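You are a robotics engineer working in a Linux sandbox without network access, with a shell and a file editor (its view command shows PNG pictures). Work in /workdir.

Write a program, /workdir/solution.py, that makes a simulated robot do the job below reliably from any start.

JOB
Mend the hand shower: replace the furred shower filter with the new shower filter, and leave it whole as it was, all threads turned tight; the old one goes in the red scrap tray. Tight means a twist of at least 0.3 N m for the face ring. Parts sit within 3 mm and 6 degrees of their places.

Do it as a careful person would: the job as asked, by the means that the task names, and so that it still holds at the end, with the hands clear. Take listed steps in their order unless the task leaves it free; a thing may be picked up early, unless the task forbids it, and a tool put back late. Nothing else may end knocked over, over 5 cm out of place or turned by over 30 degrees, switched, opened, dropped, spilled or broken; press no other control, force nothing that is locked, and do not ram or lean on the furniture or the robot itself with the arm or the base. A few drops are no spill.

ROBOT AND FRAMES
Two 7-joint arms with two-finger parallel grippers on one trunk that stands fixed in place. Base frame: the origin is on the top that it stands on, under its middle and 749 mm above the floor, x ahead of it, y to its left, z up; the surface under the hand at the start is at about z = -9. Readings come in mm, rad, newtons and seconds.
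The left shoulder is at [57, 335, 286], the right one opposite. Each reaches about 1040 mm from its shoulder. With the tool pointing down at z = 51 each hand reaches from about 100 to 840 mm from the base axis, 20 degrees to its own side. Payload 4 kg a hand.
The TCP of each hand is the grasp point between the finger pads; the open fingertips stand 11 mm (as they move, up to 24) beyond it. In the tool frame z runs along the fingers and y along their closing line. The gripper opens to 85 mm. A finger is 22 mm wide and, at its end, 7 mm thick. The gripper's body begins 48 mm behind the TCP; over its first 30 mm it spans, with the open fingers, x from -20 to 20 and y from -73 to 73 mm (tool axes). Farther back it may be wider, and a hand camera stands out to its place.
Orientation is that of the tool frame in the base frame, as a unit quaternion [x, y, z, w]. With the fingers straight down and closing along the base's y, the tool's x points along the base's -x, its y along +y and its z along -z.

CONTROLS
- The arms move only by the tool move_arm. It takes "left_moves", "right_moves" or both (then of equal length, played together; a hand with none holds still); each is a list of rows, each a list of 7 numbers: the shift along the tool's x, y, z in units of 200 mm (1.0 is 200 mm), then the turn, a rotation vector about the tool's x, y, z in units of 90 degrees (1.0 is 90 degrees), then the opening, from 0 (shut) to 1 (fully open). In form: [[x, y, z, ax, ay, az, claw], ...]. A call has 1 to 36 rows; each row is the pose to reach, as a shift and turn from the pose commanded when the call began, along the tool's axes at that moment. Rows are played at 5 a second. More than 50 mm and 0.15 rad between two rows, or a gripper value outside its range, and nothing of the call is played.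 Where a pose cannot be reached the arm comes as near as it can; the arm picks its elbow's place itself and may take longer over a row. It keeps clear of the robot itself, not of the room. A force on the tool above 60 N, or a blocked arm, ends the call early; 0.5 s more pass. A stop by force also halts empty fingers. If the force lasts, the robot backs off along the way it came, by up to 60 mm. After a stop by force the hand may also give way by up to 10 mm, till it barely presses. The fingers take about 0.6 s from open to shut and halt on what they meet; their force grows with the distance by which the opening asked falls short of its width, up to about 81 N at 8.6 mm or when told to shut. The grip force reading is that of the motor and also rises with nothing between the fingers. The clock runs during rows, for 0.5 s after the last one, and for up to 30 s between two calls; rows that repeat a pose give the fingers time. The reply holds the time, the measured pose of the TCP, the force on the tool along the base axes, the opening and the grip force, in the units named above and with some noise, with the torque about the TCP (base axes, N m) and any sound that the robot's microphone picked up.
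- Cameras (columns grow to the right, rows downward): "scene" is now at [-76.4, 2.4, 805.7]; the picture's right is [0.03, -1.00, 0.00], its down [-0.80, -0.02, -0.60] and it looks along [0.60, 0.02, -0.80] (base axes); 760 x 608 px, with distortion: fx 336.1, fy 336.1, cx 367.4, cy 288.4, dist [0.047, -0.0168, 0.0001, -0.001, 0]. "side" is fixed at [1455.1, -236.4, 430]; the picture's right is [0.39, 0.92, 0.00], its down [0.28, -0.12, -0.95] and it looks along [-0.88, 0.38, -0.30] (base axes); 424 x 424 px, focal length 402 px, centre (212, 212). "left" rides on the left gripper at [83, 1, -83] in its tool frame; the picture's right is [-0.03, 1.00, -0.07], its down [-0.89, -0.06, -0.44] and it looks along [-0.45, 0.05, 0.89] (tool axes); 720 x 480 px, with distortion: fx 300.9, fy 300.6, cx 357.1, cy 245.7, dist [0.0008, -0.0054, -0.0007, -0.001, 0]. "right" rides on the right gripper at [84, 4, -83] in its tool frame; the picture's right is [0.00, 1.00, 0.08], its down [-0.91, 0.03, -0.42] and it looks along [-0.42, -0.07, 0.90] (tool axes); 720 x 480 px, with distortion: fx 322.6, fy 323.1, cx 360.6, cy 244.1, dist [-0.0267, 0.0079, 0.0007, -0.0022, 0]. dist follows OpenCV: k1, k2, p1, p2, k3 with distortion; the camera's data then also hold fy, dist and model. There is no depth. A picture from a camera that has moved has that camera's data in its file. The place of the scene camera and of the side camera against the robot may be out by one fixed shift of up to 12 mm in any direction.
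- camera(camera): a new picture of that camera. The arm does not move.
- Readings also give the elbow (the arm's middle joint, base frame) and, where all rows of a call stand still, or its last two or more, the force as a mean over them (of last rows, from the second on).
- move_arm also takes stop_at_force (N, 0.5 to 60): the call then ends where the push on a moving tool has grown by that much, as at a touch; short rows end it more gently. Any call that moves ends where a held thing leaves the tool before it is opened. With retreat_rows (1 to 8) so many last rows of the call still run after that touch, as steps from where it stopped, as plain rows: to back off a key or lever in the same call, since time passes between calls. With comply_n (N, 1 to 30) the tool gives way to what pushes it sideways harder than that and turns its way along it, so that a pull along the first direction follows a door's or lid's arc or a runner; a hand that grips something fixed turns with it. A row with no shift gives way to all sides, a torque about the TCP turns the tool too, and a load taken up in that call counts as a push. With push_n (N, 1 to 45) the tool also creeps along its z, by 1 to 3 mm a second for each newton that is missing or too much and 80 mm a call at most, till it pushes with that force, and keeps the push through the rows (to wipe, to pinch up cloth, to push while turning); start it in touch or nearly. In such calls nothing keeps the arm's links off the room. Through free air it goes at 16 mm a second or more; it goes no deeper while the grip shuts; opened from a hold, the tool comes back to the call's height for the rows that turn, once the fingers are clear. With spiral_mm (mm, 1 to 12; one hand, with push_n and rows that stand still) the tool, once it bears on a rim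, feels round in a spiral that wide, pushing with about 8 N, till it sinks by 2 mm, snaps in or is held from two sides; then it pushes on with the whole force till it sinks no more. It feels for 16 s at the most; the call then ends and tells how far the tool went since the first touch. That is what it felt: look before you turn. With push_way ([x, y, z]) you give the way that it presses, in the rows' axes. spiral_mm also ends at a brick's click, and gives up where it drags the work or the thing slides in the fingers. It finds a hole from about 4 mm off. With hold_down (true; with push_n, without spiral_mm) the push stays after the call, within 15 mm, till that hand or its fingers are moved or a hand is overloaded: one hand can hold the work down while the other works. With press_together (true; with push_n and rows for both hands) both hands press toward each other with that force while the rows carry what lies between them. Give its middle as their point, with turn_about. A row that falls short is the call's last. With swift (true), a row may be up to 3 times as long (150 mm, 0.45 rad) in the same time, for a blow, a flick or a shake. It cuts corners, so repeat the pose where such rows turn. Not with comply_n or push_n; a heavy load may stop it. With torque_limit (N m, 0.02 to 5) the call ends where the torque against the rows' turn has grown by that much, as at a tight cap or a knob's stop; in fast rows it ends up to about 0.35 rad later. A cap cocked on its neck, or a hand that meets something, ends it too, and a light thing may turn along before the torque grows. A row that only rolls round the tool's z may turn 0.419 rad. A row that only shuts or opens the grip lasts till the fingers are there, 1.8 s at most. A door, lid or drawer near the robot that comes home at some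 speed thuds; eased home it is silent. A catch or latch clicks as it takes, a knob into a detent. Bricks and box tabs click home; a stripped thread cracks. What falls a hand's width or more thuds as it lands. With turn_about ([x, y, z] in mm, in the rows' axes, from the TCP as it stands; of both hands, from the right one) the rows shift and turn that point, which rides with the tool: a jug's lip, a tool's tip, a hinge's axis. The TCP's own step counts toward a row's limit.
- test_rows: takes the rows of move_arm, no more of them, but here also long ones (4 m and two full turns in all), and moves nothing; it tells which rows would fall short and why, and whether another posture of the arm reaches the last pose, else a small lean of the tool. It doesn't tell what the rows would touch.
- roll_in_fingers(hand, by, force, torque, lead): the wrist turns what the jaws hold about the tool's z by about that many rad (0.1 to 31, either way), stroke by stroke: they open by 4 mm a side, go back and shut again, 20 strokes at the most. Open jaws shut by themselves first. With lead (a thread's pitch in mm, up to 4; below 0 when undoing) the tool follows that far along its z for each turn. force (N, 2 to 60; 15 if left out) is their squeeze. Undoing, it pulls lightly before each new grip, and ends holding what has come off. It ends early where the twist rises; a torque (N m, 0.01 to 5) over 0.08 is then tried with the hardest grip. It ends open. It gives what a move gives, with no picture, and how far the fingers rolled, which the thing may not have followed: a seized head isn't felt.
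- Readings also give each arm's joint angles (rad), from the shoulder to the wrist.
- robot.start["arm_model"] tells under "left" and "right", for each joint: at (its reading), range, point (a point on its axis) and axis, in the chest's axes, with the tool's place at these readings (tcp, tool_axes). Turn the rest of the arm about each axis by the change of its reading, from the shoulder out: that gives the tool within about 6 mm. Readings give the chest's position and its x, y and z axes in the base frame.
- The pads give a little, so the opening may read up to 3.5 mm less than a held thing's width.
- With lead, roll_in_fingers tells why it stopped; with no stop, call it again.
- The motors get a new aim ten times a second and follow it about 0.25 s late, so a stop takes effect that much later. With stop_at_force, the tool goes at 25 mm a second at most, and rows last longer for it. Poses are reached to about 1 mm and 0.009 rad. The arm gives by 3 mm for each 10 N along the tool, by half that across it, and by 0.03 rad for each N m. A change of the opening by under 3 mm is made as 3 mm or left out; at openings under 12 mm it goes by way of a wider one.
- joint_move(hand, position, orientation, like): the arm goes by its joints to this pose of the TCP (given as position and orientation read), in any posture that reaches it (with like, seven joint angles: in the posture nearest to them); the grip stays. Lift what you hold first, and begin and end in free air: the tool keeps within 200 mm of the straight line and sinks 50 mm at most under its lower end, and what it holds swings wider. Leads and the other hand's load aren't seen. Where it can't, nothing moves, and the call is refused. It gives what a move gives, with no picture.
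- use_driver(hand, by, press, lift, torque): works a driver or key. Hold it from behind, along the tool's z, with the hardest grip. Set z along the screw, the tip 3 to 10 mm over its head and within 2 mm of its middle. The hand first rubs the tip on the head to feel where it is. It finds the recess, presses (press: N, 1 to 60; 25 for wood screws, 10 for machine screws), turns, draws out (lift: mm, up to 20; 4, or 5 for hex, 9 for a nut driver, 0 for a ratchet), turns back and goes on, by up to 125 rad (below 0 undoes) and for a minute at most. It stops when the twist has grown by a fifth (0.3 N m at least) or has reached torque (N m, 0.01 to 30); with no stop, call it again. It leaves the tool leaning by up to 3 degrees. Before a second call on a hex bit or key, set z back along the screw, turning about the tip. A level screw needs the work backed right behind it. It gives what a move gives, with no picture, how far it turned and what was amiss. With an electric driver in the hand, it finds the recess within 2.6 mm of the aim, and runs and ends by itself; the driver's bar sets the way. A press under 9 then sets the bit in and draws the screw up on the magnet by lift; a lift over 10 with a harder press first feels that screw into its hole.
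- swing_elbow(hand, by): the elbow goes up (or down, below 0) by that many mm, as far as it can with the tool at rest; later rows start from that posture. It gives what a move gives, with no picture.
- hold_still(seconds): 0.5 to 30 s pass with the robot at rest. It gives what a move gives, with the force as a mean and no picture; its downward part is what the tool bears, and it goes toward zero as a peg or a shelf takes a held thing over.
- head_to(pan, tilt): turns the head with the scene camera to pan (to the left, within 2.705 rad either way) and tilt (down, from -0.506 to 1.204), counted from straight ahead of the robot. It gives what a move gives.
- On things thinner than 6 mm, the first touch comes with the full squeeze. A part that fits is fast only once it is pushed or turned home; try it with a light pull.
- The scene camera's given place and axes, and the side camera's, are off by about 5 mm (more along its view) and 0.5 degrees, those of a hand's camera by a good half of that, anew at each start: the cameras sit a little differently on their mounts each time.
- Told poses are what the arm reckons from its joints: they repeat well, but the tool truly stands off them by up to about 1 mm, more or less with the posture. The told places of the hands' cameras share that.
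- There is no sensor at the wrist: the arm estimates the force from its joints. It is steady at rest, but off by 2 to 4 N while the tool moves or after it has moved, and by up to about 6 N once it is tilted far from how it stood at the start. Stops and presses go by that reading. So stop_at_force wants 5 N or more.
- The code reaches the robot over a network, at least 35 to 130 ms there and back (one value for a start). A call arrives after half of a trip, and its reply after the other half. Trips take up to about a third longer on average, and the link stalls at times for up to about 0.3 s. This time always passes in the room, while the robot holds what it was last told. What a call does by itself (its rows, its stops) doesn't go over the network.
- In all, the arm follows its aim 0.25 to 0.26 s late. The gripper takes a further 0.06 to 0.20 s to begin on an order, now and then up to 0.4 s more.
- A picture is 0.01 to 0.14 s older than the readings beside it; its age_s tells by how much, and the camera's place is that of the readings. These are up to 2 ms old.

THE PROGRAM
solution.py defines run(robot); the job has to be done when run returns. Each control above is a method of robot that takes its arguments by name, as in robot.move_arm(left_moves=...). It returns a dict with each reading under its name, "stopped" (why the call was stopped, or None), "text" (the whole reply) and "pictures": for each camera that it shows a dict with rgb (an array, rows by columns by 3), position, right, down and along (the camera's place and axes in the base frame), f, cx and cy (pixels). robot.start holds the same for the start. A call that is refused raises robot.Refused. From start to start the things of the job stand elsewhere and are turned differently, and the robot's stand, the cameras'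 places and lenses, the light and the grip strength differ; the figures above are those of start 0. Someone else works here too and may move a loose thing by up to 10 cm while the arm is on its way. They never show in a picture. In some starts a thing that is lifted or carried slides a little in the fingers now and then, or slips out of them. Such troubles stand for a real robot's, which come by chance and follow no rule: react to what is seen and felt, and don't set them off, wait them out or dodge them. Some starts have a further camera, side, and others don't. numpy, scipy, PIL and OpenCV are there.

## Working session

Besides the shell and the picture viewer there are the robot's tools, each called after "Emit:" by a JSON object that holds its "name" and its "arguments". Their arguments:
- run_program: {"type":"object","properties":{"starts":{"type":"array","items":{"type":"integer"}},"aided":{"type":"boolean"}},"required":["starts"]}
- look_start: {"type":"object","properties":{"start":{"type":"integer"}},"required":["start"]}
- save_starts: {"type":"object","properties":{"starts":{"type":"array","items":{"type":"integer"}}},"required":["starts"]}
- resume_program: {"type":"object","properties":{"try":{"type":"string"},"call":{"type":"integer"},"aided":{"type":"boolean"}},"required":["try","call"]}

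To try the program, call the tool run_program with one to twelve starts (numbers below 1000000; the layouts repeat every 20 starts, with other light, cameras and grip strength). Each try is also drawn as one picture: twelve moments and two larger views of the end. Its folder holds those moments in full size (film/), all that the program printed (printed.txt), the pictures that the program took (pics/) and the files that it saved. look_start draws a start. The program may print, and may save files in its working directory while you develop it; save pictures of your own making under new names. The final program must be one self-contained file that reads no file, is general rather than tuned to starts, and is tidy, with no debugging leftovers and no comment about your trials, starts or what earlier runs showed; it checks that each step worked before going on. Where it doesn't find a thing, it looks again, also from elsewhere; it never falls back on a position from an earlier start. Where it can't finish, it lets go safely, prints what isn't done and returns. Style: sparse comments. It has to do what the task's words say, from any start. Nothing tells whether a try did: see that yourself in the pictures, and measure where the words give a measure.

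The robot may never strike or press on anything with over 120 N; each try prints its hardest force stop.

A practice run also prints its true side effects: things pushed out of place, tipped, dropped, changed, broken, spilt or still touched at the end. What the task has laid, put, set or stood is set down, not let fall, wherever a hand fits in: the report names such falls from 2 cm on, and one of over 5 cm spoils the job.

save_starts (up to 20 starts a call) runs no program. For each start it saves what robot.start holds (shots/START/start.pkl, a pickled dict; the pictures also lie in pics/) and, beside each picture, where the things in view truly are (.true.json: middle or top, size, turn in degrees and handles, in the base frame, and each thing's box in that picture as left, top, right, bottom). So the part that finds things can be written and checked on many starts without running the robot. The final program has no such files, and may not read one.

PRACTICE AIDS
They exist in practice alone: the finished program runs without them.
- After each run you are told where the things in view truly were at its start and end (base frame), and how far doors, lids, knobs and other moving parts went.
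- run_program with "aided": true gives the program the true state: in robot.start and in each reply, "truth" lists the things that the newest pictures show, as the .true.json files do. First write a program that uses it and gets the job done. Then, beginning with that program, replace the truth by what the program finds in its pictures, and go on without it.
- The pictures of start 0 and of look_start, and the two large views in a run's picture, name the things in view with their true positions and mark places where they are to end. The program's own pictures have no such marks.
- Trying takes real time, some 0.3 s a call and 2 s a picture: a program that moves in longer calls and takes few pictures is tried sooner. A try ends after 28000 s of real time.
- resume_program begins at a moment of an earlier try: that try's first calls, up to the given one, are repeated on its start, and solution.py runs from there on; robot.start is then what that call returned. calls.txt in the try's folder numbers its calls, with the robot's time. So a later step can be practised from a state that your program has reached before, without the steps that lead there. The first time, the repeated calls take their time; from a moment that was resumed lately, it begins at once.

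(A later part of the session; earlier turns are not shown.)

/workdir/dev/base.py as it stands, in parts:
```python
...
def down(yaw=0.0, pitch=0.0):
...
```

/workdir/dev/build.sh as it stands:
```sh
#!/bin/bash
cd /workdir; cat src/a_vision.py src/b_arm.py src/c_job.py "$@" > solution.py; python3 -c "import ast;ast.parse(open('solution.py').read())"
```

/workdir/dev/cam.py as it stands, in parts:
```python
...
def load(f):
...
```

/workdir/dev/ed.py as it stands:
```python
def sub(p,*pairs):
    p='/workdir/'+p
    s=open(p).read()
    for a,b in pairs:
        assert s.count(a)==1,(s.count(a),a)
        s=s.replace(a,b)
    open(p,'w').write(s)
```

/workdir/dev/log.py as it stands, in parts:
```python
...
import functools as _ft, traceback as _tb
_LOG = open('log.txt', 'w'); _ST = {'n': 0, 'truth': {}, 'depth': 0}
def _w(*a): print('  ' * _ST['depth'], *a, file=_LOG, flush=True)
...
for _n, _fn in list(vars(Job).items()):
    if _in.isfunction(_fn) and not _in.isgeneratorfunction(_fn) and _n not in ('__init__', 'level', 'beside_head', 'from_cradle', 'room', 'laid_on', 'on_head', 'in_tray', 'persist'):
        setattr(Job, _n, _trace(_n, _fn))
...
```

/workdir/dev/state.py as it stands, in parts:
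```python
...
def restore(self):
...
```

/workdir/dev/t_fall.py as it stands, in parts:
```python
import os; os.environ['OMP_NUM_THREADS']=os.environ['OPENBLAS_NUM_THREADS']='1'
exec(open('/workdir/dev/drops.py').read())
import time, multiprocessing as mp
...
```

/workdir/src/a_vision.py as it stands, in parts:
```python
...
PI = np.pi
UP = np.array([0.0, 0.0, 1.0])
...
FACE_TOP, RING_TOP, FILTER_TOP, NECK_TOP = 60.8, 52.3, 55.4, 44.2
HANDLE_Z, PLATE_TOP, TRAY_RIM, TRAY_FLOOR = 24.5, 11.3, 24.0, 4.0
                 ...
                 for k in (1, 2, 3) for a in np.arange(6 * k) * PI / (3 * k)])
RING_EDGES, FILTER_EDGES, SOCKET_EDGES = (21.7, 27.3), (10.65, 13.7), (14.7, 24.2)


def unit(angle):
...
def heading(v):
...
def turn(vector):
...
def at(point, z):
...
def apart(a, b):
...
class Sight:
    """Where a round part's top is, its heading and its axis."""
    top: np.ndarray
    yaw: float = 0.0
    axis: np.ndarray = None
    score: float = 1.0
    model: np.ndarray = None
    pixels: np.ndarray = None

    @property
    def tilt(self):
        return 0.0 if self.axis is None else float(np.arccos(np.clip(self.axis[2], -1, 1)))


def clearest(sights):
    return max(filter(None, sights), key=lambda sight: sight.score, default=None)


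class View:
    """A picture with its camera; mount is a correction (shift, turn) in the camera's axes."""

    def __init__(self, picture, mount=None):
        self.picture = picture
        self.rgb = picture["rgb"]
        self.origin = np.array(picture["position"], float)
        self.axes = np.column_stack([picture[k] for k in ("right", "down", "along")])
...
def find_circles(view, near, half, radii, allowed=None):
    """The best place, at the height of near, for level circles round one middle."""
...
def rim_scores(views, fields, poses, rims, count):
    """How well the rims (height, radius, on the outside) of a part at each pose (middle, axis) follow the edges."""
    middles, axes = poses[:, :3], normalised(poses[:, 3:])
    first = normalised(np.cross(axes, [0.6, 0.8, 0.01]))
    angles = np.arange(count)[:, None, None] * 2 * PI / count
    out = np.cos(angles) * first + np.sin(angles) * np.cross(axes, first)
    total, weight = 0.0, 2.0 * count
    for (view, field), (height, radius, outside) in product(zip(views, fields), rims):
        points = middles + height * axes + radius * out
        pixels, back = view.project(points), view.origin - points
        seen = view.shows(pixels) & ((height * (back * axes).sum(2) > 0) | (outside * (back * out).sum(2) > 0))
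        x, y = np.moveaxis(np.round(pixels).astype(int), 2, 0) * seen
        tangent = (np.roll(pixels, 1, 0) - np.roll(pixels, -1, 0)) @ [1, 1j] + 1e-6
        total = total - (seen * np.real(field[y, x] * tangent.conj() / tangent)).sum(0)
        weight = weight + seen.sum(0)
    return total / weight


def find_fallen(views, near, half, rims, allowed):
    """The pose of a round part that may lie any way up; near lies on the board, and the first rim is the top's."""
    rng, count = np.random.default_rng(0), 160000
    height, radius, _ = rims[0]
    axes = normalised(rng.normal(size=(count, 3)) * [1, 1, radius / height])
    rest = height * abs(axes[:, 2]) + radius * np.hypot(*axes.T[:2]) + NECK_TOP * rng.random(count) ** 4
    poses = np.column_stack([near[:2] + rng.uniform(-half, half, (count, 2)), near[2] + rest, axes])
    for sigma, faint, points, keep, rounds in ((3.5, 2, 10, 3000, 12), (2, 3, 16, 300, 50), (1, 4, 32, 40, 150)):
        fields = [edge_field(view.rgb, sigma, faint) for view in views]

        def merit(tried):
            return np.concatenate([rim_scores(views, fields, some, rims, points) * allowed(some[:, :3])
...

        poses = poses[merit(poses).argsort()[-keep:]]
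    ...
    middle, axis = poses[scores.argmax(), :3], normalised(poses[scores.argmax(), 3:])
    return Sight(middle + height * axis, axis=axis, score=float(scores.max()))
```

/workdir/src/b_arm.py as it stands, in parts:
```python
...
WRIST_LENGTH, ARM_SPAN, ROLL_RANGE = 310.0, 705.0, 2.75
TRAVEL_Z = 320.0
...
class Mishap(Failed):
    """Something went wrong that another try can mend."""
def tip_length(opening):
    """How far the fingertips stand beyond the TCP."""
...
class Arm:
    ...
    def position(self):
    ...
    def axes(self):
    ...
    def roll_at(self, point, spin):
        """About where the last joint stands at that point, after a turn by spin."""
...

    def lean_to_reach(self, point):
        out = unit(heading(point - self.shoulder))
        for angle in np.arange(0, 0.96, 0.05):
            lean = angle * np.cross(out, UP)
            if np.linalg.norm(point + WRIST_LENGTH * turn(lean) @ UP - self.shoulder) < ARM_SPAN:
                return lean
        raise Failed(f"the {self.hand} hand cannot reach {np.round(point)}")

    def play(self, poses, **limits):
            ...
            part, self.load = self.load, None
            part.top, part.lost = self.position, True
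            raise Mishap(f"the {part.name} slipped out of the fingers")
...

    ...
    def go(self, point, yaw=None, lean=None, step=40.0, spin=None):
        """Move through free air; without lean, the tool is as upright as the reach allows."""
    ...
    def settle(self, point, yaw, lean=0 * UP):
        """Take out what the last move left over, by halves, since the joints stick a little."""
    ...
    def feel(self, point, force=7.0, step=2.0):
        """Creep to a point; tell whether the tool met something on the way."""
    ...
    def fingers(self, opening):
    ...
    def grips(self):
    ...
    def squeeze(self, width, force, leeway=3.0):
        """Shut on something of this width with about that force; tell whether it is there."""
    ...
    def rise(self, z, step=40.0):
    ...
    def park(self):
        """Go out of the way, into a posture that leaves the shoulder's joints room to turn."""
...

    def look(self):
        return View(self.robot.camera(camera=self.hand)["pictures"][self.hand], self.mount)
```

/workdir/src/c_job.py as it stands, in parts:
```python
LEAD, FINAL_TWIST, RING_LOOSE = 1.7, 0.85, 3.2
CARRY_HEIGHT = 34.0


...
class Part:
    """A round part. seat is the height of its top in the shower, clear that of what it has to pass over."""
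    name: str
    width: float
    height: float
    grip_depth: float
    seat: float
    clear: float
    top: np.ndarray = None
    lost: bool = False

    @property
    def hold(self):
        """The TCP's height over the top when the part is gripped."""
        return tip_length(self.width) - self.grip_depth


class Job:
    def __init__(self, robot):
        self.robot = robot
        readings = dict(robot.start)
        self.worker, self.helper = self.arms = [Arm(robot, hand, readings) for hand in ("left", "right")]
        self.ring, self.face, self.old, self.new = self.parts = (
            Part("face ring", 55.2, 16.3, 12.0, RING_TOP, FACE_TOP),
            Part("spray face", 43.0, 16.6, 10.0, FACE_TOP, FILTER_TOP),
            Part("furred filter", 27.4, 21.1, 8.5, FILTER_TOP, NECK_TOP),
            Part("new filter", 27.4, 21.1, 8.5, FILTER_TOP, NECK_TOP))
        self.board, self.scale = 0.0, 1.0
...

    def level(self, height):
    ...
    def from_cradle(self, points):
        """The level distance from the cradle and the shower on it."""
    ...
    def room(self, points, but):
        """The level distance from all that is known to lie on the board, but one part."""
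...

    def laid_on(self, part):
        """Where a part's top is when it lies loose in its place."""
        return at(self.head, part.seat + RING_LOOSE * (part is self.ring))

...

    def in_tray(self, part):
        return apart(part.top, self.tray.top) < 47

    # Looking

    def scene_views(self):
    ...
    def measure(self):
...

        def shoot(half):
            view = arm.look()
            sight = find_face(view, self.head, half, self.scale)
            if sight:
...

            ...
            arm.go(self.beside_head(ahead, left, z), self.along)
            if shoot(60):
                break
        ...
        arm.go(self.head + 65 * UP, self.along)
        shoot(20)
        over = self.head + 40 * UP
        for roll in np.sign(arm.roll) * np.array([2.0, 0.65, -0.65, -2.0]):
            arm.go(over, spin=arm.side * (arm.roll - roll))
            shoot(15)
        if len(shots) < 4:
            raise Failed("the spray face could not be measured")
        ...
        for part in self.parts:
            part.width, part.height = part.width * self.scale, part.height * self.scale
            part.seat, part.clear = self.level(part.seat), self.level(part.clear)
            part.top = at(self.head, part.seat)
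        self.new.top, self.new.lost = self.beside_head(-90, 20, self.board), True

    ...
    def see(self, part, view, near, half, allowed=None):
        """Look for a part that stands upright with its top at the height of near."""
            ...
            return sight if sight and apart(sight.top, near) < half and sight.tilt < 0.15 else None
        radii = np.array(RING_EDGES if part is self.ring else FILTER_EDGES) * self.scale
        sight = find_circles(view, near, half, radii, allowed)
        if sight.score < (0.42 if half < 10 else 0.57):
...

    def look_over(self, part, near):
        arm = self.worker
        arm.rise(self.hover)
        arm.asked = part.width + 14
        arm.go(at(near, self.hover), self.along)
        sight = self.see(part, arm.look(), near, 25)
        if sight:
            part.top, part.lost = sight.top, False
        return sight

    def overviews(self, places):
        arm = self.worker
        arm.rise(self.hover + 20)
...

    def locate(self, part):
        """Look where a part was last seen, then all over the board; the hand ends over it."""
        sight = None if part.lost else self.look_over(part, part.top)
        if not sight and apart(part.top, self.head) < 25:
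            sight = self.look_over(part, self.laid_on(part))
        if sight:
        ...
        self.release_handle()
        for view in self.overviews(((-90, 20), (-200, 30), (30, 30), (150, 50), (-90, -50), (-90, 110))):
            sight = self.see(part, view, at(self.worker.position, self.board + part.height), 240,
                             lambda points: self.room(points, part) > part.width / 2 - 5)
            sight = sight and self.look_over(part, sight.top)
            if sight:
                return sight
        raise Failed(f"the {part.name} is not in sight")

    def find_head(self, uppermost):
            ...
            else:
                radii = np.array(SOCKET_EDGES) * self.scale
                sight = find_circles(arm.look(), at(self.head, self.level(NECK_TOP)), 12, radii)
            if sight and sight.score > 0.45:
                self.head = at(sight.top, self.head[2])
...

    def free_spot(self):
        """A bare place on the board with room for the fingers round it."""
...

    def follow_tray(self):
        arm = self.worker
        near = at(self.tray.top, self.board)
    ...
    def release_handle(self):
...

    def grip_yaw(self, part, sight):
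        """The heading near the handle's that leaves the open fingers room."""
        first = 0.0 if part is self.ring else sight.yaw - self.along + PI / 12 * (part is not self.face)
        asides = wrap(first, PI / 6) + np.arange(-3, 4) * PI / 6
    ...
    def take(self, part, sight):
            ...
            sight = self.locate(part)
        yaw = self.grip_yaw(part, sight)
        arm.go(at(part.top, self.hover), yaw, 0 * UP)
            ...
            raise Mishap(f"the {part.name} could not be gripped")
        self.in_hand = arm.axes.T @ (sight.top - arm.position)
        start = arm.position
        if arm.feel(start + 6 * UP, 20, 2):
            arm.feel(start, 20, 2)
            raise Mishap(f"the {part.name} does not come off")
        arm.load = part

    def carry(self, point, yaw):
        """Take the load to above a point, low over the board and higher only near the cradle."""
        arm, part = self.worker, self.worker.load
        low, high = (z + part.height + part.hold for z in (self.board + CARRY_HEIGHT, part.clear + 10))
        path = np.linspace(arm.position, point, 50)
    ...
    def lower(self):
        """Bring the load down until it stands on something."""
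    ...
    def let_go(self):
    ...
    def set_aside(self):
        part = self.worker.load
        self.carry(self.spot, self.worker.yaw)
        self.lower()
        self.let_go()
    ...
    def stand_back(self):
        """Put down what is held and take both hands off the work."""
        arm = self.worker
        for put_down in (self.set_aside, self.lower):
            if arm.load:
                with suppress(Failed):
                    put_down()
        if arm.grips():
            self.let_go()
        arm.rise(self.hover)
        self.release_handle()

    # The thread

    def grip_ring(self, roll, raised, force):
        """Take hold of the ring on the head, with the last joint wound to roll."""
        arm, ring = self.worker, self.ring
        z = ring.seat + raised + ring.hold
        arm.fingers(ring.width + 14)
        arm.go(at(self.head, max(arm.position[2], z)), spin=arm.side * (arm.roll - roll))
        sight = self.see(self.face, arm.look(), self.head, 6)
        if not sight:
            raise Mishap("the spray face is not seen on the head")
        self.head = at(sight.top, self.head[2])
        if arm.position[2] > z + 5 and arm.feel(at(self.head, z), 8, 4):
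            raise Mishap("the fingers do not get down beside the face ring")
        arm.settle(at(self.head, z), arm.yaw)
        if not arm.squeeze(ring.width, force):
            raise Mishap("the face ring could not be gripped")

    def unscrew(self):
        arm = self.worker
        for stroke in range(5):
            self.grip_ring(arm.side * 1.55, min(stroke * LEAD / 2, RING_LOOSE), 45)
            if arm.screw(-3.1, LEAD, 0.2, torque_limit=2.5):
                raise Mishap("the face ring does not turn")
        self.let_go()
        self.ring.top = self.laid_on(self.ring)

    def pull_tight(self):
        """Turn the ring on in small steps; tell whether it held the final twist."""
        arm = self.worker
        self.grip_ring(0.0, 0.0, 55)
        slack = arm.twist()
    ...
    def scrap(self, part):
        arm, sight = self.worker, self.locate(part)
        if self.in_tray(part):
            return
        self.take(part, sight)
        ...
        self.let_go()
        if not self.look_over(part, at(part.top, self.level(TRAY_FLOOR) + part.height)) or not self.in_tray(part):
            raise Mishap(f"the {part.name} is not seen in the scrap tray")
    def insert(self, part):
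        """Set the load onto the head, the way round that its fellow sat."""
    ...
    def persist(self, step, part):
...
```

```bash
cd /workdir && cat > /tmp/e.py <<'E'
import sys; sys.path.insert(0,'/workdir/dev')
from ed import sub
sub('src/a_vision.py',
('''RING_EDGES, FILTER_EDGES, SOCKET_EDGES = (21.7, 27.3), (10.65, 13.7), (14.7, 24.2)
''','''SOCKET_RADII = np.array([14.7, 24.2])
# Rims, the top's first: height over the part's middle, radius, and 1 if on the outside.
RING_RIMS = np.array([[8.15, 27.3, 1], [8.15, 21.7, 0], [-8.15, 27.3, 1], [-8.15, 24.5, 0]])
FACE_RIMS = np.array([[8.3, 21.5, 1], [-8.3, 24.2, 1], [-8.3, 15.2, 0]])
FILTER_RIMS = np.array([[10.55, 13.7, 1], [10.55, 10.65, 0], [-10.55, 13.7, 1], [-10.55, 10.65, 0]])
'''),
('''    """How well the rims (height, radius, on the outside) of a part at each pose (middle, axis) follow the edges."""''',
'''    """How well the rims of a part at each pose (middle, axis) follow the edges."""'''),
('''any way up; near lies on the board, and the first rim is the top's."""''','''any way up; near lies on the board."""'''),
('''    return Sight(middle + height * axis, axis=axis, score=float(scores.max()))''','''    return (middle, axis) if scores.max() > 0.38 else None'''),
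('''"""The pose of a round part that may lie''','''"""The middle and axis of a round part that may lie'''))
sub('src/b_arm.py',
('''part.top, part.lost = self.position, True''','''part.top, part.lost, part.fell = self.position, True, True'''),
('''    def look(self):
''','''    def circle(self, point):
        """Roll the hand over a point, halting with the camera on four sides of it."""
        for roll in np.copysign(1, self.roll) * np.array([2.0, 0.65, -0.65, -2.0]):
            self.go(point, spin=self.side * (self.roll_at(point, 0.0) - roll))
            yield self.look()

    def look(self):
'''))
sub('src/c_job.py',
('''CARRY_HEIGHT = 34.0
''','''CARRY_HEIGHT, MOST_LEAN = 34.0, 0.48
'''),
('''    name: str
    width: float
    height: float
''','''    name: str
    rims: np.ndarray
'''),
('''    lost: bool = False

''','''    lost: bool = False
    fell: bool = False

    @property
    def height(self):
        return 2 * self.rims[0, 0]

    @property
    def width(self):
        return 2 * self.rims[0, 1]

'''),
('''"face ring", 55.2, 16.3,''','''"face ring", RING_RIMS,'''),
('''"spray face", 43.0, 16.6,''','''"spray face", FACE_RIMS,'''),
('''"furred filter", 27.4, 21.1,''','''"furred filter", FILTER_RIMS,'''),
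('''"new filter", 27.4, 21.1,''','''"new filter", FILTER_RIMS,'''),
('''            part.width, part.height = part.width * self.scale, part.height * self.scale
            part.seat, part.clear = self.level(part.seat), self.level(part.clear)
''','''            part.rims, part.seat, part.clear = part.rims * self.scale, self.level(part.seat), self.level(part.clear)
'''),
('''        radii = np.array(RING_EDGES if part is self.ring else FILTER_EDGES) * self.scale
''','''        radii = part.rims[:2, 1]
'''),
('''                radii = np.array(SOCKET_EDGES) * self.scale
                sight = find_circles(arm.look(), at(self.head, self.level(NECK_TOP)), 12, radii)
''','''                sight = find_circles(arm.look(), at(self.head, self.level(NECK_TOP)), 12, SOCKET_RADII * self.scale)
'''),
('''    def laid_on(self, part):
''','''    def open_space(self, points, but):
        """Whether the middle of a fallen part can be at these points."""
        ahead, left = ((points - self.head) @ unit(self.along + a) for a in (0, PI / 2))
        floor = np.select([self.from_cradle(points) > 6, np.hypot(ahead, left) < 32, (ahead < 0) | (abs(left) > 20)],
                          [self.board - 10, self.level(NECK_TOP), self.level(PLATE_TOP)], np.inf)
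        for part in self.parts:
            if part is not but and not part.lost:
                over = np.linalg.norm((points - part.top)[:, :2], axis=1) < part.width / 2 + 5
                floor[over] = np.maximum(floor[over], part.top[2])
        return points[:, 2] > floor + 5

    def laid_on(self, part):
'''),
('''        return apart(part.top, self.tray.top) < 47
''','''        along, across, _ = abs((part.top - self.tray.top) @ turn(self.tray.yaw * UP))
        return along < 48 and across < 38
'''),
('''        def shoot(half):
            view = arm.look()
            sight''','''        def add(view, half):
            sight'''),
('''            if shoot(60):''','''            if add(arm.look(), 60):'''),
('''        shoot(20)
        over = self.head + 40 * UP
        for roll in np.sign(arm.roll) * np.array([2.0, 0.65, -0.65, -2.0]):
            arm.go(over, spin=arm.side * (arm.roll - roll))
            shoot(15)
''','''        add(arm.look(), 20)
        over = self.head + 40 * UP
        for view in arm.circle(over):
            add(view, 15)
'''),
('''    def look_over(self, part, near):''','''    def look_over(self, part, near, half=25):'''),
('''        sight = self.see(part, arm.look(), near, 25)
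        if sight:
            part.top, part.lost = sight.top, False
''','''        sight = self.see(part, arm.look(), near, half)
        if sight:
            part.top, part.lost, part.fell = sight.top, False, False
'''),
('''    def locate(self, part):
        """Look where a part was last seen, then all over the board; the hand ends over it."""
''','''    def search_board(self, part):
        for view in self.overviews(((-90, 20), (-200, 30), (30, 30), (150, 50), (-90, -50), (-90, 110))):
            sight = self.see(part, view, at(self.worker.position, self.board + part.height), 240,
                             lambda points: self.room(points, part) > part.width / 2 - 5)
            sight = sight and self.look_over(part, sight.top)
            if sight:
                return sight
        return None

    def locate(self, part):
        """Look where a part was last seen, then all round; the hand ends over it."""
'''),
('''self.look_over(part, self.laid_on(part))''','''self.look_over(part, self.laid_on(part), 10)'''),
('''        for view in self.overviews(((-90, 20), (-200, 30), (30, 30), (150, 50), (-90, -50), (-90, 110))):
            sight = self.see(part, view, at(self.worker.position, self.board + part.height), 240,
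                             lambda points: self.room(points, part) > part.width / 2 - 5)
            sight = sight and self.look_over(part, sight.top)
            if sight:
                return sight
        raise Failed''','''        for search in (self.recover, self.search_board) if part.fell else (self.search_board, self.recover):
            sight = search(part)
            if sight:
                return sight
        raise Failed'''),
('''    def grip_yaw(self, part, sight):
        """The heading near the handle's that leaves the open fingers room."""
        first = 0.0 if part is self.ring else sight.yaw - self.along''','''    def grip_yaw(self, part, yaw):
        """The heading near the handle's that suits a part turned by yaw and leaves the open fingers room."""
        first = 0.0 if part is self.ring else yaw - self.along'''),
('''self.grip_yaw(part, sight)''','''self.grip_yaw(part, sight.yaw)'''),
('''    @property
    def load_top(self):
        return self.worker.position + self.worker.axes @ self.in_hand
''','''    @property
    def carrier(self):
        return self.helper if self.helper.load else self.worker

    @property
    def load_top(self):
        return self.carrier.position + self.carrier.axes @ self.in_hand

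    def lift(self, part, top):
        arm = self.worker
        self.in_hand, start = arm.axes.T @ (top - arm.position), arm.position
        if arm.feel(start + 6 * UP, 20, 2):
            arm.feel(start, 20, 2)
            raise Mishap(f"the {part.name} does not come off")
        arm.load = part
'''),
('''        self.in_hand = arm.axes.T @ (sight.top - arm.position)
        start = arm.position
        if arm.feel(start + 6 * UP, 20, 2):
            arm.feel(start, 20, 2)
            raise Mishap(f"the {part.name} does not come off")
        arm.load = part
''','''        self.lift(part, sight.top)
'''),
('''        arm, part = self.worker, self.worker.load
''','''        arm, part = self.carrier, self.carrier.load
'''),
('''        arm = self.worker
        drop =''','''        arm = self.carrier
        drop ='''),
('''        arm = self.worker
        if arm.load:
            arm.load.top''','''        arm = self.carrier
        if arm.load:
            arm.load.top'''),
('''        part = self.worker.load
        self.carry(self.spot, self.worker.yaw)
''','''        part = self.carrier.load
        self.carry(self.spot, self.carrier.yaw)
'''),
('''        arm = self.worker
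        for put_down in (self.set_aside, self.lower):
            if arm.load:
                with suppress(Failed):
                    put_down()
        if arm.grips():
            self.let_go()
        arm.rise(self.hover)
        self.release_handle()

''','''        for put_down in (self.set_aside, self.lower):
            if self.carrier.load:
                with suppress(Failed):
                    put_down()
        if self.carrier.grips():
            self.let_go()
        self.worker.rise(self.hover)
        self.release_handle()
        if apart(self.helper.position, self.helper.rest) > 20:
            self.helper.park()

    # Fallen parts

    def recover(self, part):
        """Find a part that may have tumbled, and get it to stand upright on the board."""
        arm = self.worker
        for _ in range(4):
            arm.rise(self.hover + 40)
            arm.asked = 85
            found = find_fallen(list(arm.circle(at(part.top, self.hover + 40))), at(part.top, self.board), 130,
                                part.rims, lambda points: self.open_space(points, part))
            if not found:
                break
            middle, axis = found
            part.top, part.lost, part.fell = middle + part.height / 2 * UP, True, True
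            if part is self.old and self.scrapped(part):
                return Sight(part.top)
            if part in (self.old, self.new):  # both ends are alike
                axis = max(axis, -axis, key=lambda end: 100 * end[2] + self.room(middle + 30 * end, part))
            if axis[2] > 0.98 and abs(part.top[2] - part.height - self.board) < 3.5:
                return self.look_over(part, at(middle, self.board + part.height))
            self.stand_up(part, middle, axis)
        return None

    def stand_up(self, part, middle, axis):
        """Grip a fallen part across its slope, and lay it flat on a free place."""
        arm, overturned = self.worker, axis[2] < -0.42
        self.spot = self.free_spot()
        upper = -axis if overturned else axis
        slope, yaw = np.arccos(upper[2]), heading(-upper)
        if slope < 0.17:
            slope, yaw = 0.0, self.grip_yaw(part, self.along)
        lean = min(slope, MOST_LEAN) * np.cross(unit(yaw), UP)
        back = turn(lean) @ UP
        goal = middle + (tip_length(part.width) - 4) * back
        arm.asked = part.width + 16
        arm.go(goal + 110 * back, yaw, lean)
        arm.settle(goal + 60 * back, yaw, lean)
        arm.feel(goal, 8, 4)
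        if arm.position[2] > goal[2] + 6 or not any(
                arm.squeeze(width, 32) for width in (2 * part.rims[:, 1].max(), part.width)):
            raise Mishap(f"the fallen {part.name} could not be gripped")
        self.lift(part, middle + part.height / 2 * upper)
        arm.rise(self.hover + 20, 15)
        if overturned and slope < MOST_LEAN:
            self.turn_over(part)
            return
        yaw = heading(arm.shoulder - self.spot)
        lean = np.clip(slope - MOST_LEAN, 0, MOST_LEAN) * np.cross(UP, unit(yaw))
        arm.go(at(self.spot, self.hover + 20), yaw, lean, 25)
        self.lower()
        self.let_go()

    def turn_over(self, part):
        """Pass the load to the other hand, which takes it from the other side and sets it down."""
        giver, taker = self.worker, self.helper
        across = taker.side * unit(PI / 2)
        lean = PI / 2 * np.cross(UP, across)
        giver.go(MEETING, PI, step=25)
        giver.go(MEETING, lean=-lean, spin=0.0)
        top = self.load_top + part.height * across
        taker.asked = part.width + 16
        taker.go(top + 200 * across, heading(across))
        taker.go(top + 100 * across, lean=lean, spin=0.0)
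        taker.settle(top + 45 * across, heading(across), lean)
        if taker.feel(top + part.hold * across, 12, 4) or not taker.squeeze(part.width, 32):
            taker.fingers(part.width + 16)
            taker.park()
            raise Mishap(f"the {part.name} could not be passed to the other hand")
        self.let_go()
        taker.load, self.in_hand = part, taker.axes.T @ (top - taker.position)
        giver.go(MEETING - 200 * across, lean=-lean, spin=0.0)
        giver.park()
        taker.go(at(self.spot, self.hover + 20), step=25, spin=0.0)
        self.set_aside()
        taker.park()

'''),
('''    def follow_tray(self):
''','''    def scrapped(self, part):
        if apart(part.top, self.tray.top) > 110:
            return False
        self.follow_tray()
        along, across, _ = abs((part.top - self.tray.top) @ turn(self.tray.yaw * UP))
        return along < 48 and across < 38

    def follow_tray(self):
'''),
('''    def in_tray(self, part):
        along, across, _ = abs((part.top - self.tray.top) @ turn(self.tray.yaw * UP))
        return along < 48 and across < 38

''',''),
('''        if self.in_tray(part):
''','''        if self.scrapped(part):
'''),
('''or not self.in_tray(part):''','''or not self.scrapped(part):'''),
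('''MOST_LEAN = 34.0, 0.48
''','''MOST_LEAN = 34.0, 0.48
MEETING = np.array([480.0, 0.0, TRAVEL_Z])
'''))
sub('dev/log.py',("'in_tray', 'persist'","'open_space', 'persist'"))
E
python3 /tmp/e.py
cat > dev/x4.py <<'E'

def run(robot):
    import pickle
    job = Job(robot); restore(job); arm = job.worker
    names = {job.old: 'furred shower filter', job.new: 'new shower filter', job.face: 'spray face', job.ring: 'face ring'}
    job.handle_held = False; arm.asked = 85
    job.robot.camera(camera='scene'); arm.look()
    for p in job.parts: p.top, p.lost = _ST['truth'][names[p]][:3] + p.height / 2 * UP, False
    for p in PARTS(job):
        t0 = _ST['truth'][names[p]]
        p.lost = p.fell = True; p.top = p.top + [20, -15, 0]
        try: job.persist(job.locate, p)
        except Exception as e: print(repr(e)[:150]); job.stand_back()
        print(p.name, t0, '->', _ST['truth'][names[p]], _ST['n'])
E
python3 dev/state.py scrap "furred filter" 018_start47 > /tmp/st.py; echo 'PARTS = lambda j: (j.old, j.face, j.ring)' >> /tmp/st.py; dev/build.sh /tmp/st.py dev/x4.py dev/log.py; tail -2 runs/034_start47/calls.txt | cut -c1-100
```

```text
276 436.6 s move_arm
277 436.8 s camera018_start47 139 225.5
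```

Emit:
{"name": "resume_program", "arguments": {"try": "034_start47", "call": 277, "aided": true}}

```text
start 47: the program ran to its end; ended at 907 s after 201 calls; force stops 0; side effects: none; picture: runs/035_start47/film.png
truly, at the start (base frame, mm): new shower filter middle [311.0, 46.0, 9.0], turned -134.0 degrees; spray face middle [471.0, -60.0, 49.0], turned -4.0 degrees; face ring middle [471.0, -60.0, 41.0], turned -4.0 degrees; red scrap tray top [712.0, 0.0, 2.0], turned 38.0 degrees; tonic bottle middle [532.0, 287.0, 66.0], turned 30.0 degrees; hand shower body middle [543.0, -66.0, 25.0], turned -4.0 degrees; shower repair board middle [502.0, -26.0, 12.0], turned -4.0 degrees; red scrap tray middle [712.0, 0.0, 9.0], turned 38.0 degrees
truly, at the end (base frame, mm): new shower filter middle [462.0, 7.0, 9.0], turned -178.0 degrees; spray face middle [324.0, -74.0, 7.0], turned 50.0 degrees; face ring middle [371.0, 13.0, 6.0], turned 175.0 degrees; furred shower filter middle [451.0, -149.0, 12.0], turned 42.0 degrees; red scrap tray top [712.0, -1.0, 2.0], turned 38.0 degrees; shower repair board middle [502.0, -26.0, 12.0], turned -4.0 degrees; hand shower body middle [542.0, -67.0, 25.0], turned -4.0 degrees; tonic bottle middle [532.0, 287.0, 66.0], turned 30.0 degrees; red scrap tray middle [712.0, -1.0, 9.0], turned 38.0 degrees
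Mishap('the left hand did not get there: it fell short of [ 490. -194.  127.]')
furred filter [ 451. -149.   12.   42.   90.] -> [ 451. -149.   12.   42.   90.] 93
solution.py:464: UserWarning: Gimbal lock detected. Setting third angle to zero since it is not possible to uniquely determine all angles.
  stopped = self.play(poses + poses[-1:], **limits)
solution.py:510: UserWarning: Gimbal lock detected. Setting third angle to zero since it is not possible to uniquely determine all angles.
  self.play(STILL)
spray face [403. -24.   7. 126. 180.] -> [324. -74.   7.  50.   0.] 146
face ring [ 407. -126.    6.   31.  180.] -> [371.  13.   6. 175.   0.] 201
```

```bash
cd /workdir && grep -m1 -B8 "! stand_up" runs/035_start47/log.txt | sed 's/^ *//' | cut -c1-250; awk '/> turn_over/{p=1} p{print} /> look_over/{if(p)exit}' runs/035_start47/log.txt | sed 's/^ *//; s/ el\[[^]]*\]//; s/ t[0-9.]* \[/ [/' | cut -c1-150 | head -44; python3 -c "
import pickle;s=pickle.load(open('shots/0/start.pkl','rb'))
m=s['arm_model']['left']; print([ (k, v) for k,v in m.items() if k=='range'] or [j['range'] for j in m['joints']])"
```

```text
< scrapped False
> stand_up furred filter [450.8, -148.9, 11.6] [0.7, -0.7, 0.0]
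> free_spot
#12 move l t457.5 [382.0 -33.8 227.1] [-4.5 0.1 -0.3] F[-0.6 1.6 0.8] Tz-0.13 op84.8 gf0.1 q[0.4 0.6 -0.8 1.5 0.4 1.2 2.0] el[284 250 633]
#13 camera left [299.7, -28.5, 310.9]
< free_spot [395.2, 65.4, -2.5]
#14 move l t461.6 [455.3 -142.0 158.0] [86.5 -13.4 13.1] F[-0.3 1.0 1.3] Tz0.08 op43.5 gf0.1 q[0.9 1.3 -0.1 0.1 0.0 2.0 0.7] el[326 26 403] left hand out of reach, approached as far as the arm can: row 15 (row 15: joint 6 at its end (1 is at the shou
#15 move l t462.5 [455.3 -142.4 158.1] [87.6 -13.7 12.5] F[-1.1 0.3 1.2] Tz-0.18 op43.5 gf0.1 q[0.9 1.3 -0.1 0.2 0.1 2.0 0.7] el[325 27 408] left hand out of reach, approached as far as the arm can: row 1 (row 1: joint 6 at its end (1 is at the shoul
! stand_up Mishap the left hand did not get there: it fell short of [ 491. -194.  127.]
> turn_over spray face
#111 move l [469.6 -2.4 292.8] [156.0 0.1 0.3] F[-1.0 -0.1 0.0] Tz-0.14 op45.6 gf7.8 q[0.9 0.5 0.4 1.2 -0.2 1.4 -0.1]
T spray face [470, -3, 276, -73, 180]
#112 move l [480.5 0.6 320.4] [-179.8 -0.2 -0.1] F[-0.5 0.3 0.8] Tz-0.06 op45.6 gf7.8 q[0.9 0.6 0.5 1.1 -0.3 1.6 -0.5]
T spray face [481, 0, 304, -49, 180]
#113 move l [480.5 -0.1 319.6] [179.8 -0.2 89.8] F[-3.4 3.5 -2.3] Tz0.4 op45.6 gf8.1 q[0.1 0.7 0.1 1.9 -1.6 1.6 1.1]
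T spray face [481, -17, 320, 0, 90]
#114 move r [480.3 -226.3 320.2] [-90.2 0.0 0.2] F[-1.5 -1.0 1.4] Tz-0.08 op58.9 gf0.1 q[-0.4 0.4 -1.0 1.4 0.4 1.4 1.0]
#115 move r [480.8 -127.0 319.6] [161.6 89.6 -108.4] F[-1.0 -1.0 2.3] Tz-0.44 op58.9 gf0.1 q[-1.0 1.4 -1.5 1.9 -0.3 0.7 1.8]
#116 move r [480.6 -72.6 319.8] [-90.0 90.0 0.0] F[-1.5 0.6 1.1] Tz-0.31 op58.9 gf0.1 q[-0.9 1.4 -1.5 1.9 -0.3 0.5 1.8]
#117 move r [481.0 -71.6 319.6] [-44.9 89.9 44.9] F[-1.1 1.2 0.4] Tz-0.24 op58.9 gf0.1 q[-0.9 1.4 -1.5 1.9 -0.3 0.5 1.8]
#118 move r [480.6 -38.7 319.3] [-90.0 90.0 0.0] F[-1.4 -1.3 1.6] Tz-0.33 op58.9 gf0.1 q[-0.8 1.4 -1.5 1.9 -0.3 0.5 1.8]
#119 move r [480.8 -38.8 319.3] [-90.0 90.0 0.0] F[-1.0 -1.3 1.7] Tz-0.33 op41.6 gf18.7 q[-0.8 1.4 -1.5 1.9 -0.3 0.5 1.8]
> let_go
#120 move l [480.3 -0.6 319.6] [179.8 -0.2 89.8] F[-3.1 3.3 -2.1] Tz0.3 op58.4 gf0.0 q[0.1 0.7 0.1 1.9 -1.6 1.6 1.1]
#121 move l [480.0 24.4 319.9] [179.8 -0.1 89.8] F[-2.1 2.9 -2.2] Tz0.21 op57.9 gf0.0 q[0.0 0.7 0.1 2.0 -1.6 1.6 1.1]
#122 move l [479.8 200.6 320.1] [-179.9 0.4 89.9] F[-0.7 1.8 -2.6] Tz0.01 op58.4 gf0.2 q[-0.4 0.8 0.0 1.8 -1.2 1.8 1.1]
#123 move l [480.4 200.4 319.9] [179.4 -0.1 0.3] F[-0.2 -0.1 -1.5] Tz-0.09 op58.4 gf0.1 q[0.4 0.3 0.2 1.4 -0.1 1.4 -0.2]
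#124 move l [498.6 400.1 319.9] [179.7 -0.1 -0.2] F[-1.8 -0.9 1.5] Tz-0.04 op57.9 gf0.0 q[0.1 0.3 0.3 1.4 -0.1 1.4 0.3]
#125 move l [498.6 400.0 371.0] [179.7 -0.1 -0.2] F[-1.0 0.5 -0.3] Tz0.02 op58.4 gf0.0 q[0.1 0.3 0.4 1.3 -0.1 1.6 0.3]
#126 join l [498.2 400.0 370.6] [179.7 -0.2 -0.2] F[1.4 1.0 0.6] Tz0.16 op58.4 gf0.1 q[-0.3 0.3 -0.3 1.3 0.1 1.6 0.1]
#127 move r [323.2 -74.2 115.7] [-90.0 0.1 -0.1] F[-1.4 0.0 3.4] Tz0.01 op41.6 gf18.1 q[0.5 0.5 -0.4 2.0 0.3 0.7 0.5]
T spray face [323, -74, 95, 49, 0]
> set_aside
> carry [324.0, -74.4, -2.5] -1.57
#128 move r [323.6 -74.7 59.8] [-90.2 0.1 -0.2] F[-0.7 0.2 2.7] Tz-0.05 op41.6 gf17.8 q[0.5 0.6 -0.3 2.1 0.3 0.5 0.5]
T spray face [324, -74, 39, 49, 0]
#129 move r [323.8 -73.5 60.7] [-89.5 -0.0 0.3] F[0.2 -0.8 1.7] Tz-0.01 op41.6 gf18.5 q[0.5 0.6 -0.3 2.1 0.4 0.5 0.5]
> lower
#130 move r [323.5 -74.3 27.2] [-89.5 -0.0 0.2] F[-0.9 0.8 3.9] Tz0.1 op41.6 gf18.3 q[0.6 0.6 -0.3 2.1 0.4 0.4 0.4] stopped in row 13 (right hand): th
T spray face [324, -74, 7, 50, 0]
> let_go
#131 move r [323.7 -74.3 27.2] [-89.5 -0.0 0.2] F[-0.5 0.9 3.5] Tz0.11 op54.1 gf0.3 q[0.6 0.6 -0.3 2.1 0.4 0.4 0.4]
#132 move r [323.4 -74.1 52.5] [-89.5 -0.0 0.3] F[0.8 1.0 0.8] Tz-0.18 op54.1 gf0.1 q[0.5 0.6 -0.3 2.1 0.4 0.5 0.5]
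#133 move r [324.3 -73.6 319.8] [-89.6 -0.2 -0.0] F[-1.2 0.5 2.2] Tz-0.15 op54.1 gf0.1 q[0.4 0.2 -0.5 1.6 0.1 1.3 0.7]
#134 move r [499.6 -400.1 319.2] [-89.6 0.0 -0.2] F[-0.6 2.6 2.3] Tz0.08 op54.1 gf0.0 q[-0.3 0.3 -0.2 1.4 0.1 1.4 1.7]
#135 move l [339.3 -31.6 156.1] [20.8 -0.2 -0.0] F[-0.5 1.2 2.0] Tz0.01 op85.1 gf0.1 q[0.4 0.7 -0.9 1.7 0.6 1.1 1.3]
#136 move l [323.6 -73.2 135.4] [5.0 0.2 0.2] F[-0.6 0.6 -0.2] Tz-0.07 op85.1 gf0.0 q[0.5 0.8 -0.9 1.6 0.7 1.1 1.5]
#137 camera left [241.7, -82.2, 219.3]
#138 move l [323.8 -73.6 135.1] [54.1 0.3 -0.4] F[-0.6 0.9 -0.2] Tz-0.04 op85.1 gf0.1 q[0.6 0.7 -0.7 1.6 0.5 1.0 0.8]
#139 camera left [276.4, -140.7, 219.2]
#140 move l [323.5 -74.2 135.0] [136.7 -0.1 0.0] F[-0.6 1.6 -0.3] Tz-0.08 op85.1 gf0.0 q[0.8 0.6 -0.3 1.6 0.2 0.9 -0.4]
#141 camera left [384.6, -130.1, 218.8]
#142 move l [323.8 -73.8 134.6] [-132.0 0.1 -0.2] F[-1.1 1.5 0.3] Tz-0.01 op85.1 gf0.1 q[1.1 0.6 0.1 1.6 -0.1 0.9 -1.7]
[('range', [[-3.05433, 3.05433], [-2.19911, 2.19911], [-3.05433, 3.05433], [0.03491, 2.53073], [-3.05433, 3.05433], [-2.04204, 2.04204], [-3.05433, 3.05433]])]
```

```bash
cd /workdir && cat > /tmp/e.py <<'E'
import sys; sys.path.insert(0,'/workdir/dev')
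from ed import sub
sub('src/b_arm.py',
('''    def lean_to_reach(self, point):
''','''    def reaches(self, point, lean):
        return np.linalg.norm(point + WRIST_LENGTH * turn(lean) @ UP - self.shoulder) < ARM_SPAN

    def lean_to_reach(self, point):
'''),
('''            if np.linalg.norm(point + WRIST_LENGTH * turn(lean) @ UP - self.shoulder) < ARM_SPAN:
''','''            if self.reaches(point, lean):
'''))
sub('src/c_job.py',
('''            if part in (self.old, self.new):  # both ends are alike
                axis = max(axis, -axis, key=lambda end: 100 * end[2] + self.room(middle + 30 * end, part))
''','''            if part in (self.old, self.new):
                # A filter's ends are alike: its top is the upper one, or the one that is easier to lean over.
                axis = max(axis, -axis, key=lambda end: 200 * end[2] + min(apart(middle + 90 * end, self.head), 80)
                           - apart(middle + 20 * end, arm.shoulder))
'''),
('''        lean = min(slope, MOST_LEAN) * np.cross(unit(yaw), UP)
        back''','''        leans = np.linspace(min(slope, MOST_LEAN), 0, 9)[:, None] * np.cross(unit(yaw), UP)
        lean = next((lean for lean in leans if arm.reaches(middle + 100 * turn(lean) @ UP, lean)), leans[-1])
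        slope -= np.linalg.norm(lean)
        back'''),
('''        arm.go(goal + 110 * back, yaw, lean)
''','''        arm.go(goal + 60 * back + 70 * UP, yaw, lean)
'''),
('''arm.squeeze(width, 32) for width''','''arm.squeeze(width, 45) for width'''),
('''        if overturned and slope < MOST_LEAN:''','''        if overturned and slope < 0.1:'''),
('''        yaw = heading(arm.shoulder - self.spot)
        lean = np.clip(slope - MOST_LEAN, 0, MOST_LEAN) * np.cross(UP, unit(yaw))
''','''        # Once it slopes by less than about 0.6 rad, a part sinks onto its foot by itself.
        yaw = heading(arm.rest - self.spot)
        lean = min(slope, np.clip(slope - 0.6, MOST_LEAN, 0.85)) * np.cross(UP, unit(yaw))
'''))
sub('dev/log.py',("_LOG = open","import warnings; warnings.filterwarnings('ignore', 'Gimbal')\n_LOG = open"))
E
python3 /tmp/e.py; python3 dev/state.py scrap "furred filter" 018_start47 > /tmp/st.py; echo 'PARTS = lambda j: (j.old, j.new)' >> /tmp/st.py; dev/build.sh /tmp/st.py dev/x4.py dev/log.py; for r in 030_start40 031_start41 032_start42 033_start45; do echo $r $(tail -1 runs/$r/calls.txt); done
```

```text
030_start40 245 360.8 s camera
031_start41 285 464.3 s camera
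032_start42 281 426.5 s camera
033_start45 270 404.3 s camera018_start47 139 225.5
```

Emit:
{"name": "resume_program", "arguments": {"try": "034_start47", "call": 277, "aided": true}}

```text
start 47: the program ran to its end; ended at 548 s after 51 calls; force stops 0; side effects: none; picture: runs/036_start47/film.png
truly, at the start (base frame, mm): new shower filter middle [311.0, 46.0, 9.0], turned -134.0 degrees; spray face middle [471.0, -60.0, 49.0], turned -4.0 degrees; face ring middle [471.0, -60.0, 41.0], turned -4.0 degrees; red scrap tray top [712.0, 0.0, 2.0], turned 38.0 degrees; tonic bottle middle [532.0, 287.0, 66.0], turned 30.0 degrees; hand shower body middle [543.0, -66.0, 25.0], turned -4.0 degrees; shower repair board middle [502.0, -26.0, 12.0], turned -4.0 degrees; red scrap tray middle [712.0, 0.0, 9.0], turned 38.0 degrees
truly, at the end (base frame, mm): new shower filter middle [462.0, 7.0, 9.0], turned -178.0 degrees; spray face middle [403.0, -24.0, 7.0], turned 126.0 degrees; face ring middle [407.0, -126.0, 6.0], turned 31.0 degrees; furred shower filter middle [324.0, -76.0, 9.0], turned 143.0 degrees; red scrap tray top [712.0, -1.0, 2.0], turned 38.0 degrees; shower repair board middle [502.0, -26.0, 12.0], turned -4.0 degrees; hand shower body middle [542.0, -67.0, 25.0], turned -4.0 degrees; red scrap tray middle [712.0, -1.0, 9.0], turned 38.0 degrees; tonic bottle middle [532.0, 287.0, 66.0], turned 30.0 degrees
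furred filter [ 451. -149.   12.   42.   90.] -> [324. -76.   9. 143.   0.] 39
new filter [ 462.    7.    9. -178.  180.] -> [ 462.    7.    9. -178.  180.] 51
```

```bash
cd /workdir && sed -i 's/st = min(pickle.loads(base64.b64decode("{b}")), key=lambda s: abs(s\[0\] + 1 - self.worker.readings\[.clock.\]))\[1\]/self.robot.camera(camera="scene"); st = min(pickle.loads(base64.b64decode("{b}")), key=lambda s: apart(s[1]["head"] + 72 * unit(s[1]["along"]), _ST["truth"]["hand shower body"]))[1]/' dev/state.py && sed -i 's/    job.robot.camera(camera=.scene.); arm.look()/    arm.look()\n    for n, t in KNOWN[np.argmin([apart(k["hand shower body"], _ST["truth"]["hand shower body"]) for k in KNOWN])].items(): _ST["truth"].setdefault(n, np.array(t))/' dev/x4.py && sed -i 's/self.robot.camera(camera="scene"); st/[self.robot.camera(camera=c) for c in ("scene", "left", "right")]; st/' dev/state.py
python3 dev/state.py scrap "furred filter" 018_start4{0,1,2,5,7} > /tmp/st.py 2>/dev/null; echo 'PARTS = lambda j: [p for p in j.parts if apart(p.top, j.head) < 210]' >> /tmp/st.py; python3 -c "
import pickle,glob
print('KNOWN =',[{k:v.tolist() for k,v in pickle.load(open(f,'rb'))[-1]['truth'].items()} for f in glob.glob('runs/*/drops.pkl')])" >> /tmp/st.py; dev/build.sh /tmp/st.py dev/x4.py dev/log.py
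```

```text
(no output)
```

Emit:
{"name": "resume_program", "arguments": {"try": "032_start42", "call": 281, "aided": true}}

```text
start 42: the program ran to its end; ended at 793 s after 169 calls; force stops 0; side effects: none; picture: runs/037_start42/film.png
truly, at the start (base frame, mm): new shower filter middle [382.0, 33.0, 11.0], turned 72.0 degrees; spray face middle [485.0, -27.0, 52.0], turned 0.0 degrees; face ring middle [485.0, -27.0, 44.0], turned 0.0 degrees; red scrap tray top [713.0, 63.0, 4.0], turned 122.0 degrees; tonic bottle middle [441.0, 284.0, 68.0], turned 127.0 degrees; hand shower body middle [558.0, -27.0, 28.0], turned 0.0 degrees; shower repair board middle [513.0, 11.0, 15.0], turned 0.0 degrees; red scrap tray middle [713.0, 63.0, 11.0], turned 122.0 degrees
truly, at the end (base frame, mm): new shower filter middle [321.0, 91.0, 11.0], turned 179.0 degrees; spray face middle [316.0, -9.0, 9.0], turned -13.0 degrees; face ring middle [379.0, -82.0, 8.0], turned -6.0 degrees; furred shower filter middle [389.0, 51.0, 11.0], turned 143.0 degrees; red scrap tray top [713.0, 62.0, 4.0], turned 122.0 degrees; tonic bottle middle [441.0, 284.0, 68.0], turned 127.0 degrees; shower repair board middle [513.0, 10.0, 15.0], turned 0.0 degrees; hand shower body middle [557.0, -27.0, 28.0], turned 0.0 degrees; red scrap tray middle [713.0, 62.0, 11.0], turned 122.0 degrees
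face ring [503.  20.  24. 170.  40.] -> [379. -82.   8.  -6.   0.] 45
spray face [ 405.   22.    9. -167.  180.] -> [316.  -9.   9. -13.   0.] 99
furred filter [ 536. -208.    3.   55.    0.] -> [389.  51.  11. 143.   0.] 134
new filter [474. -41.  54. 105.   0.] -> [321.  91.  11. 179.   0.] 169
```

Emit:
{"name": "resume_program", "arguments": {"try": "033_start45", "call": 270, "aided": true}}

```text
start 45: the program ran to its end; ended at 666 s after 116 calls; force stops 0; side effects: none; picture: runs/038_start45/film.png
truly, at the start (base frame, mm): new shower filter middle [475.0, 69.0, 15.0], turned 144.0 degrees; spray face middle [535.0, -49.0, 57.0], turned 3.0 degrees; face ring middle [535.0, -49.0, 48.0], turned 3.0 degrees; red scrap tray top [770.0, 35.0, 8.0], turned 18.0 degrees; shampoo dispenser bottle middle [454.0, 277.0, 62.0], turned -162.0 degrees; hand shower body middle [609.0, -46.0, 32.0], turned 3.0 degrees; shower repair board middle [562.0, -9.0, 19.0], turned 3.0 degrees; hand shower leaflet middle [799.0, 279.0, 129.0], turned 4.0 degrees
truly, at the end (base frame, mm): new shower filter middle [371.0, 63.0, 15.0], turned 96.0 degrees; spray face middle [419.0, -3.0, 13.0], turned -166.0 degrees; face ring middle [424.0, -97.0, 12.0], turned -79.0 degrees; furred shower filter middle [540.0, -395.0, 11.0], turned -118.0 degrees; red scrap tray top [770.0, 35.0, 8.0], turned 18.0 degrees; shower repair board middle [562.0, -10.0, 19.0], turned 3.0 degrees; shampoo dispenser bottle middle [454.0, 277.0, 62.0], turned -162.0 degrees; hand shower body middle [610.0, -46.0, 32.0], turned 3.0 degrees; red scrap tray middle [770.0, 35.0, 14.0], turned 18.0 degrees; coffee water tank middle [857.0, -333.0, 91.0], turned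 -161.0 degrees
face ring [489. -16.  27. 175.  36.] -> [424. -97.  12. -79.   0.] 41
spray face [556.   4.  27.  -1.  44.] -> [ 419.   -3.   13. -166.    0.] 79
new filter [ 415. -207.   11.   -8.   90.] -> [371.  63.  15.  96. 180.] 116
```

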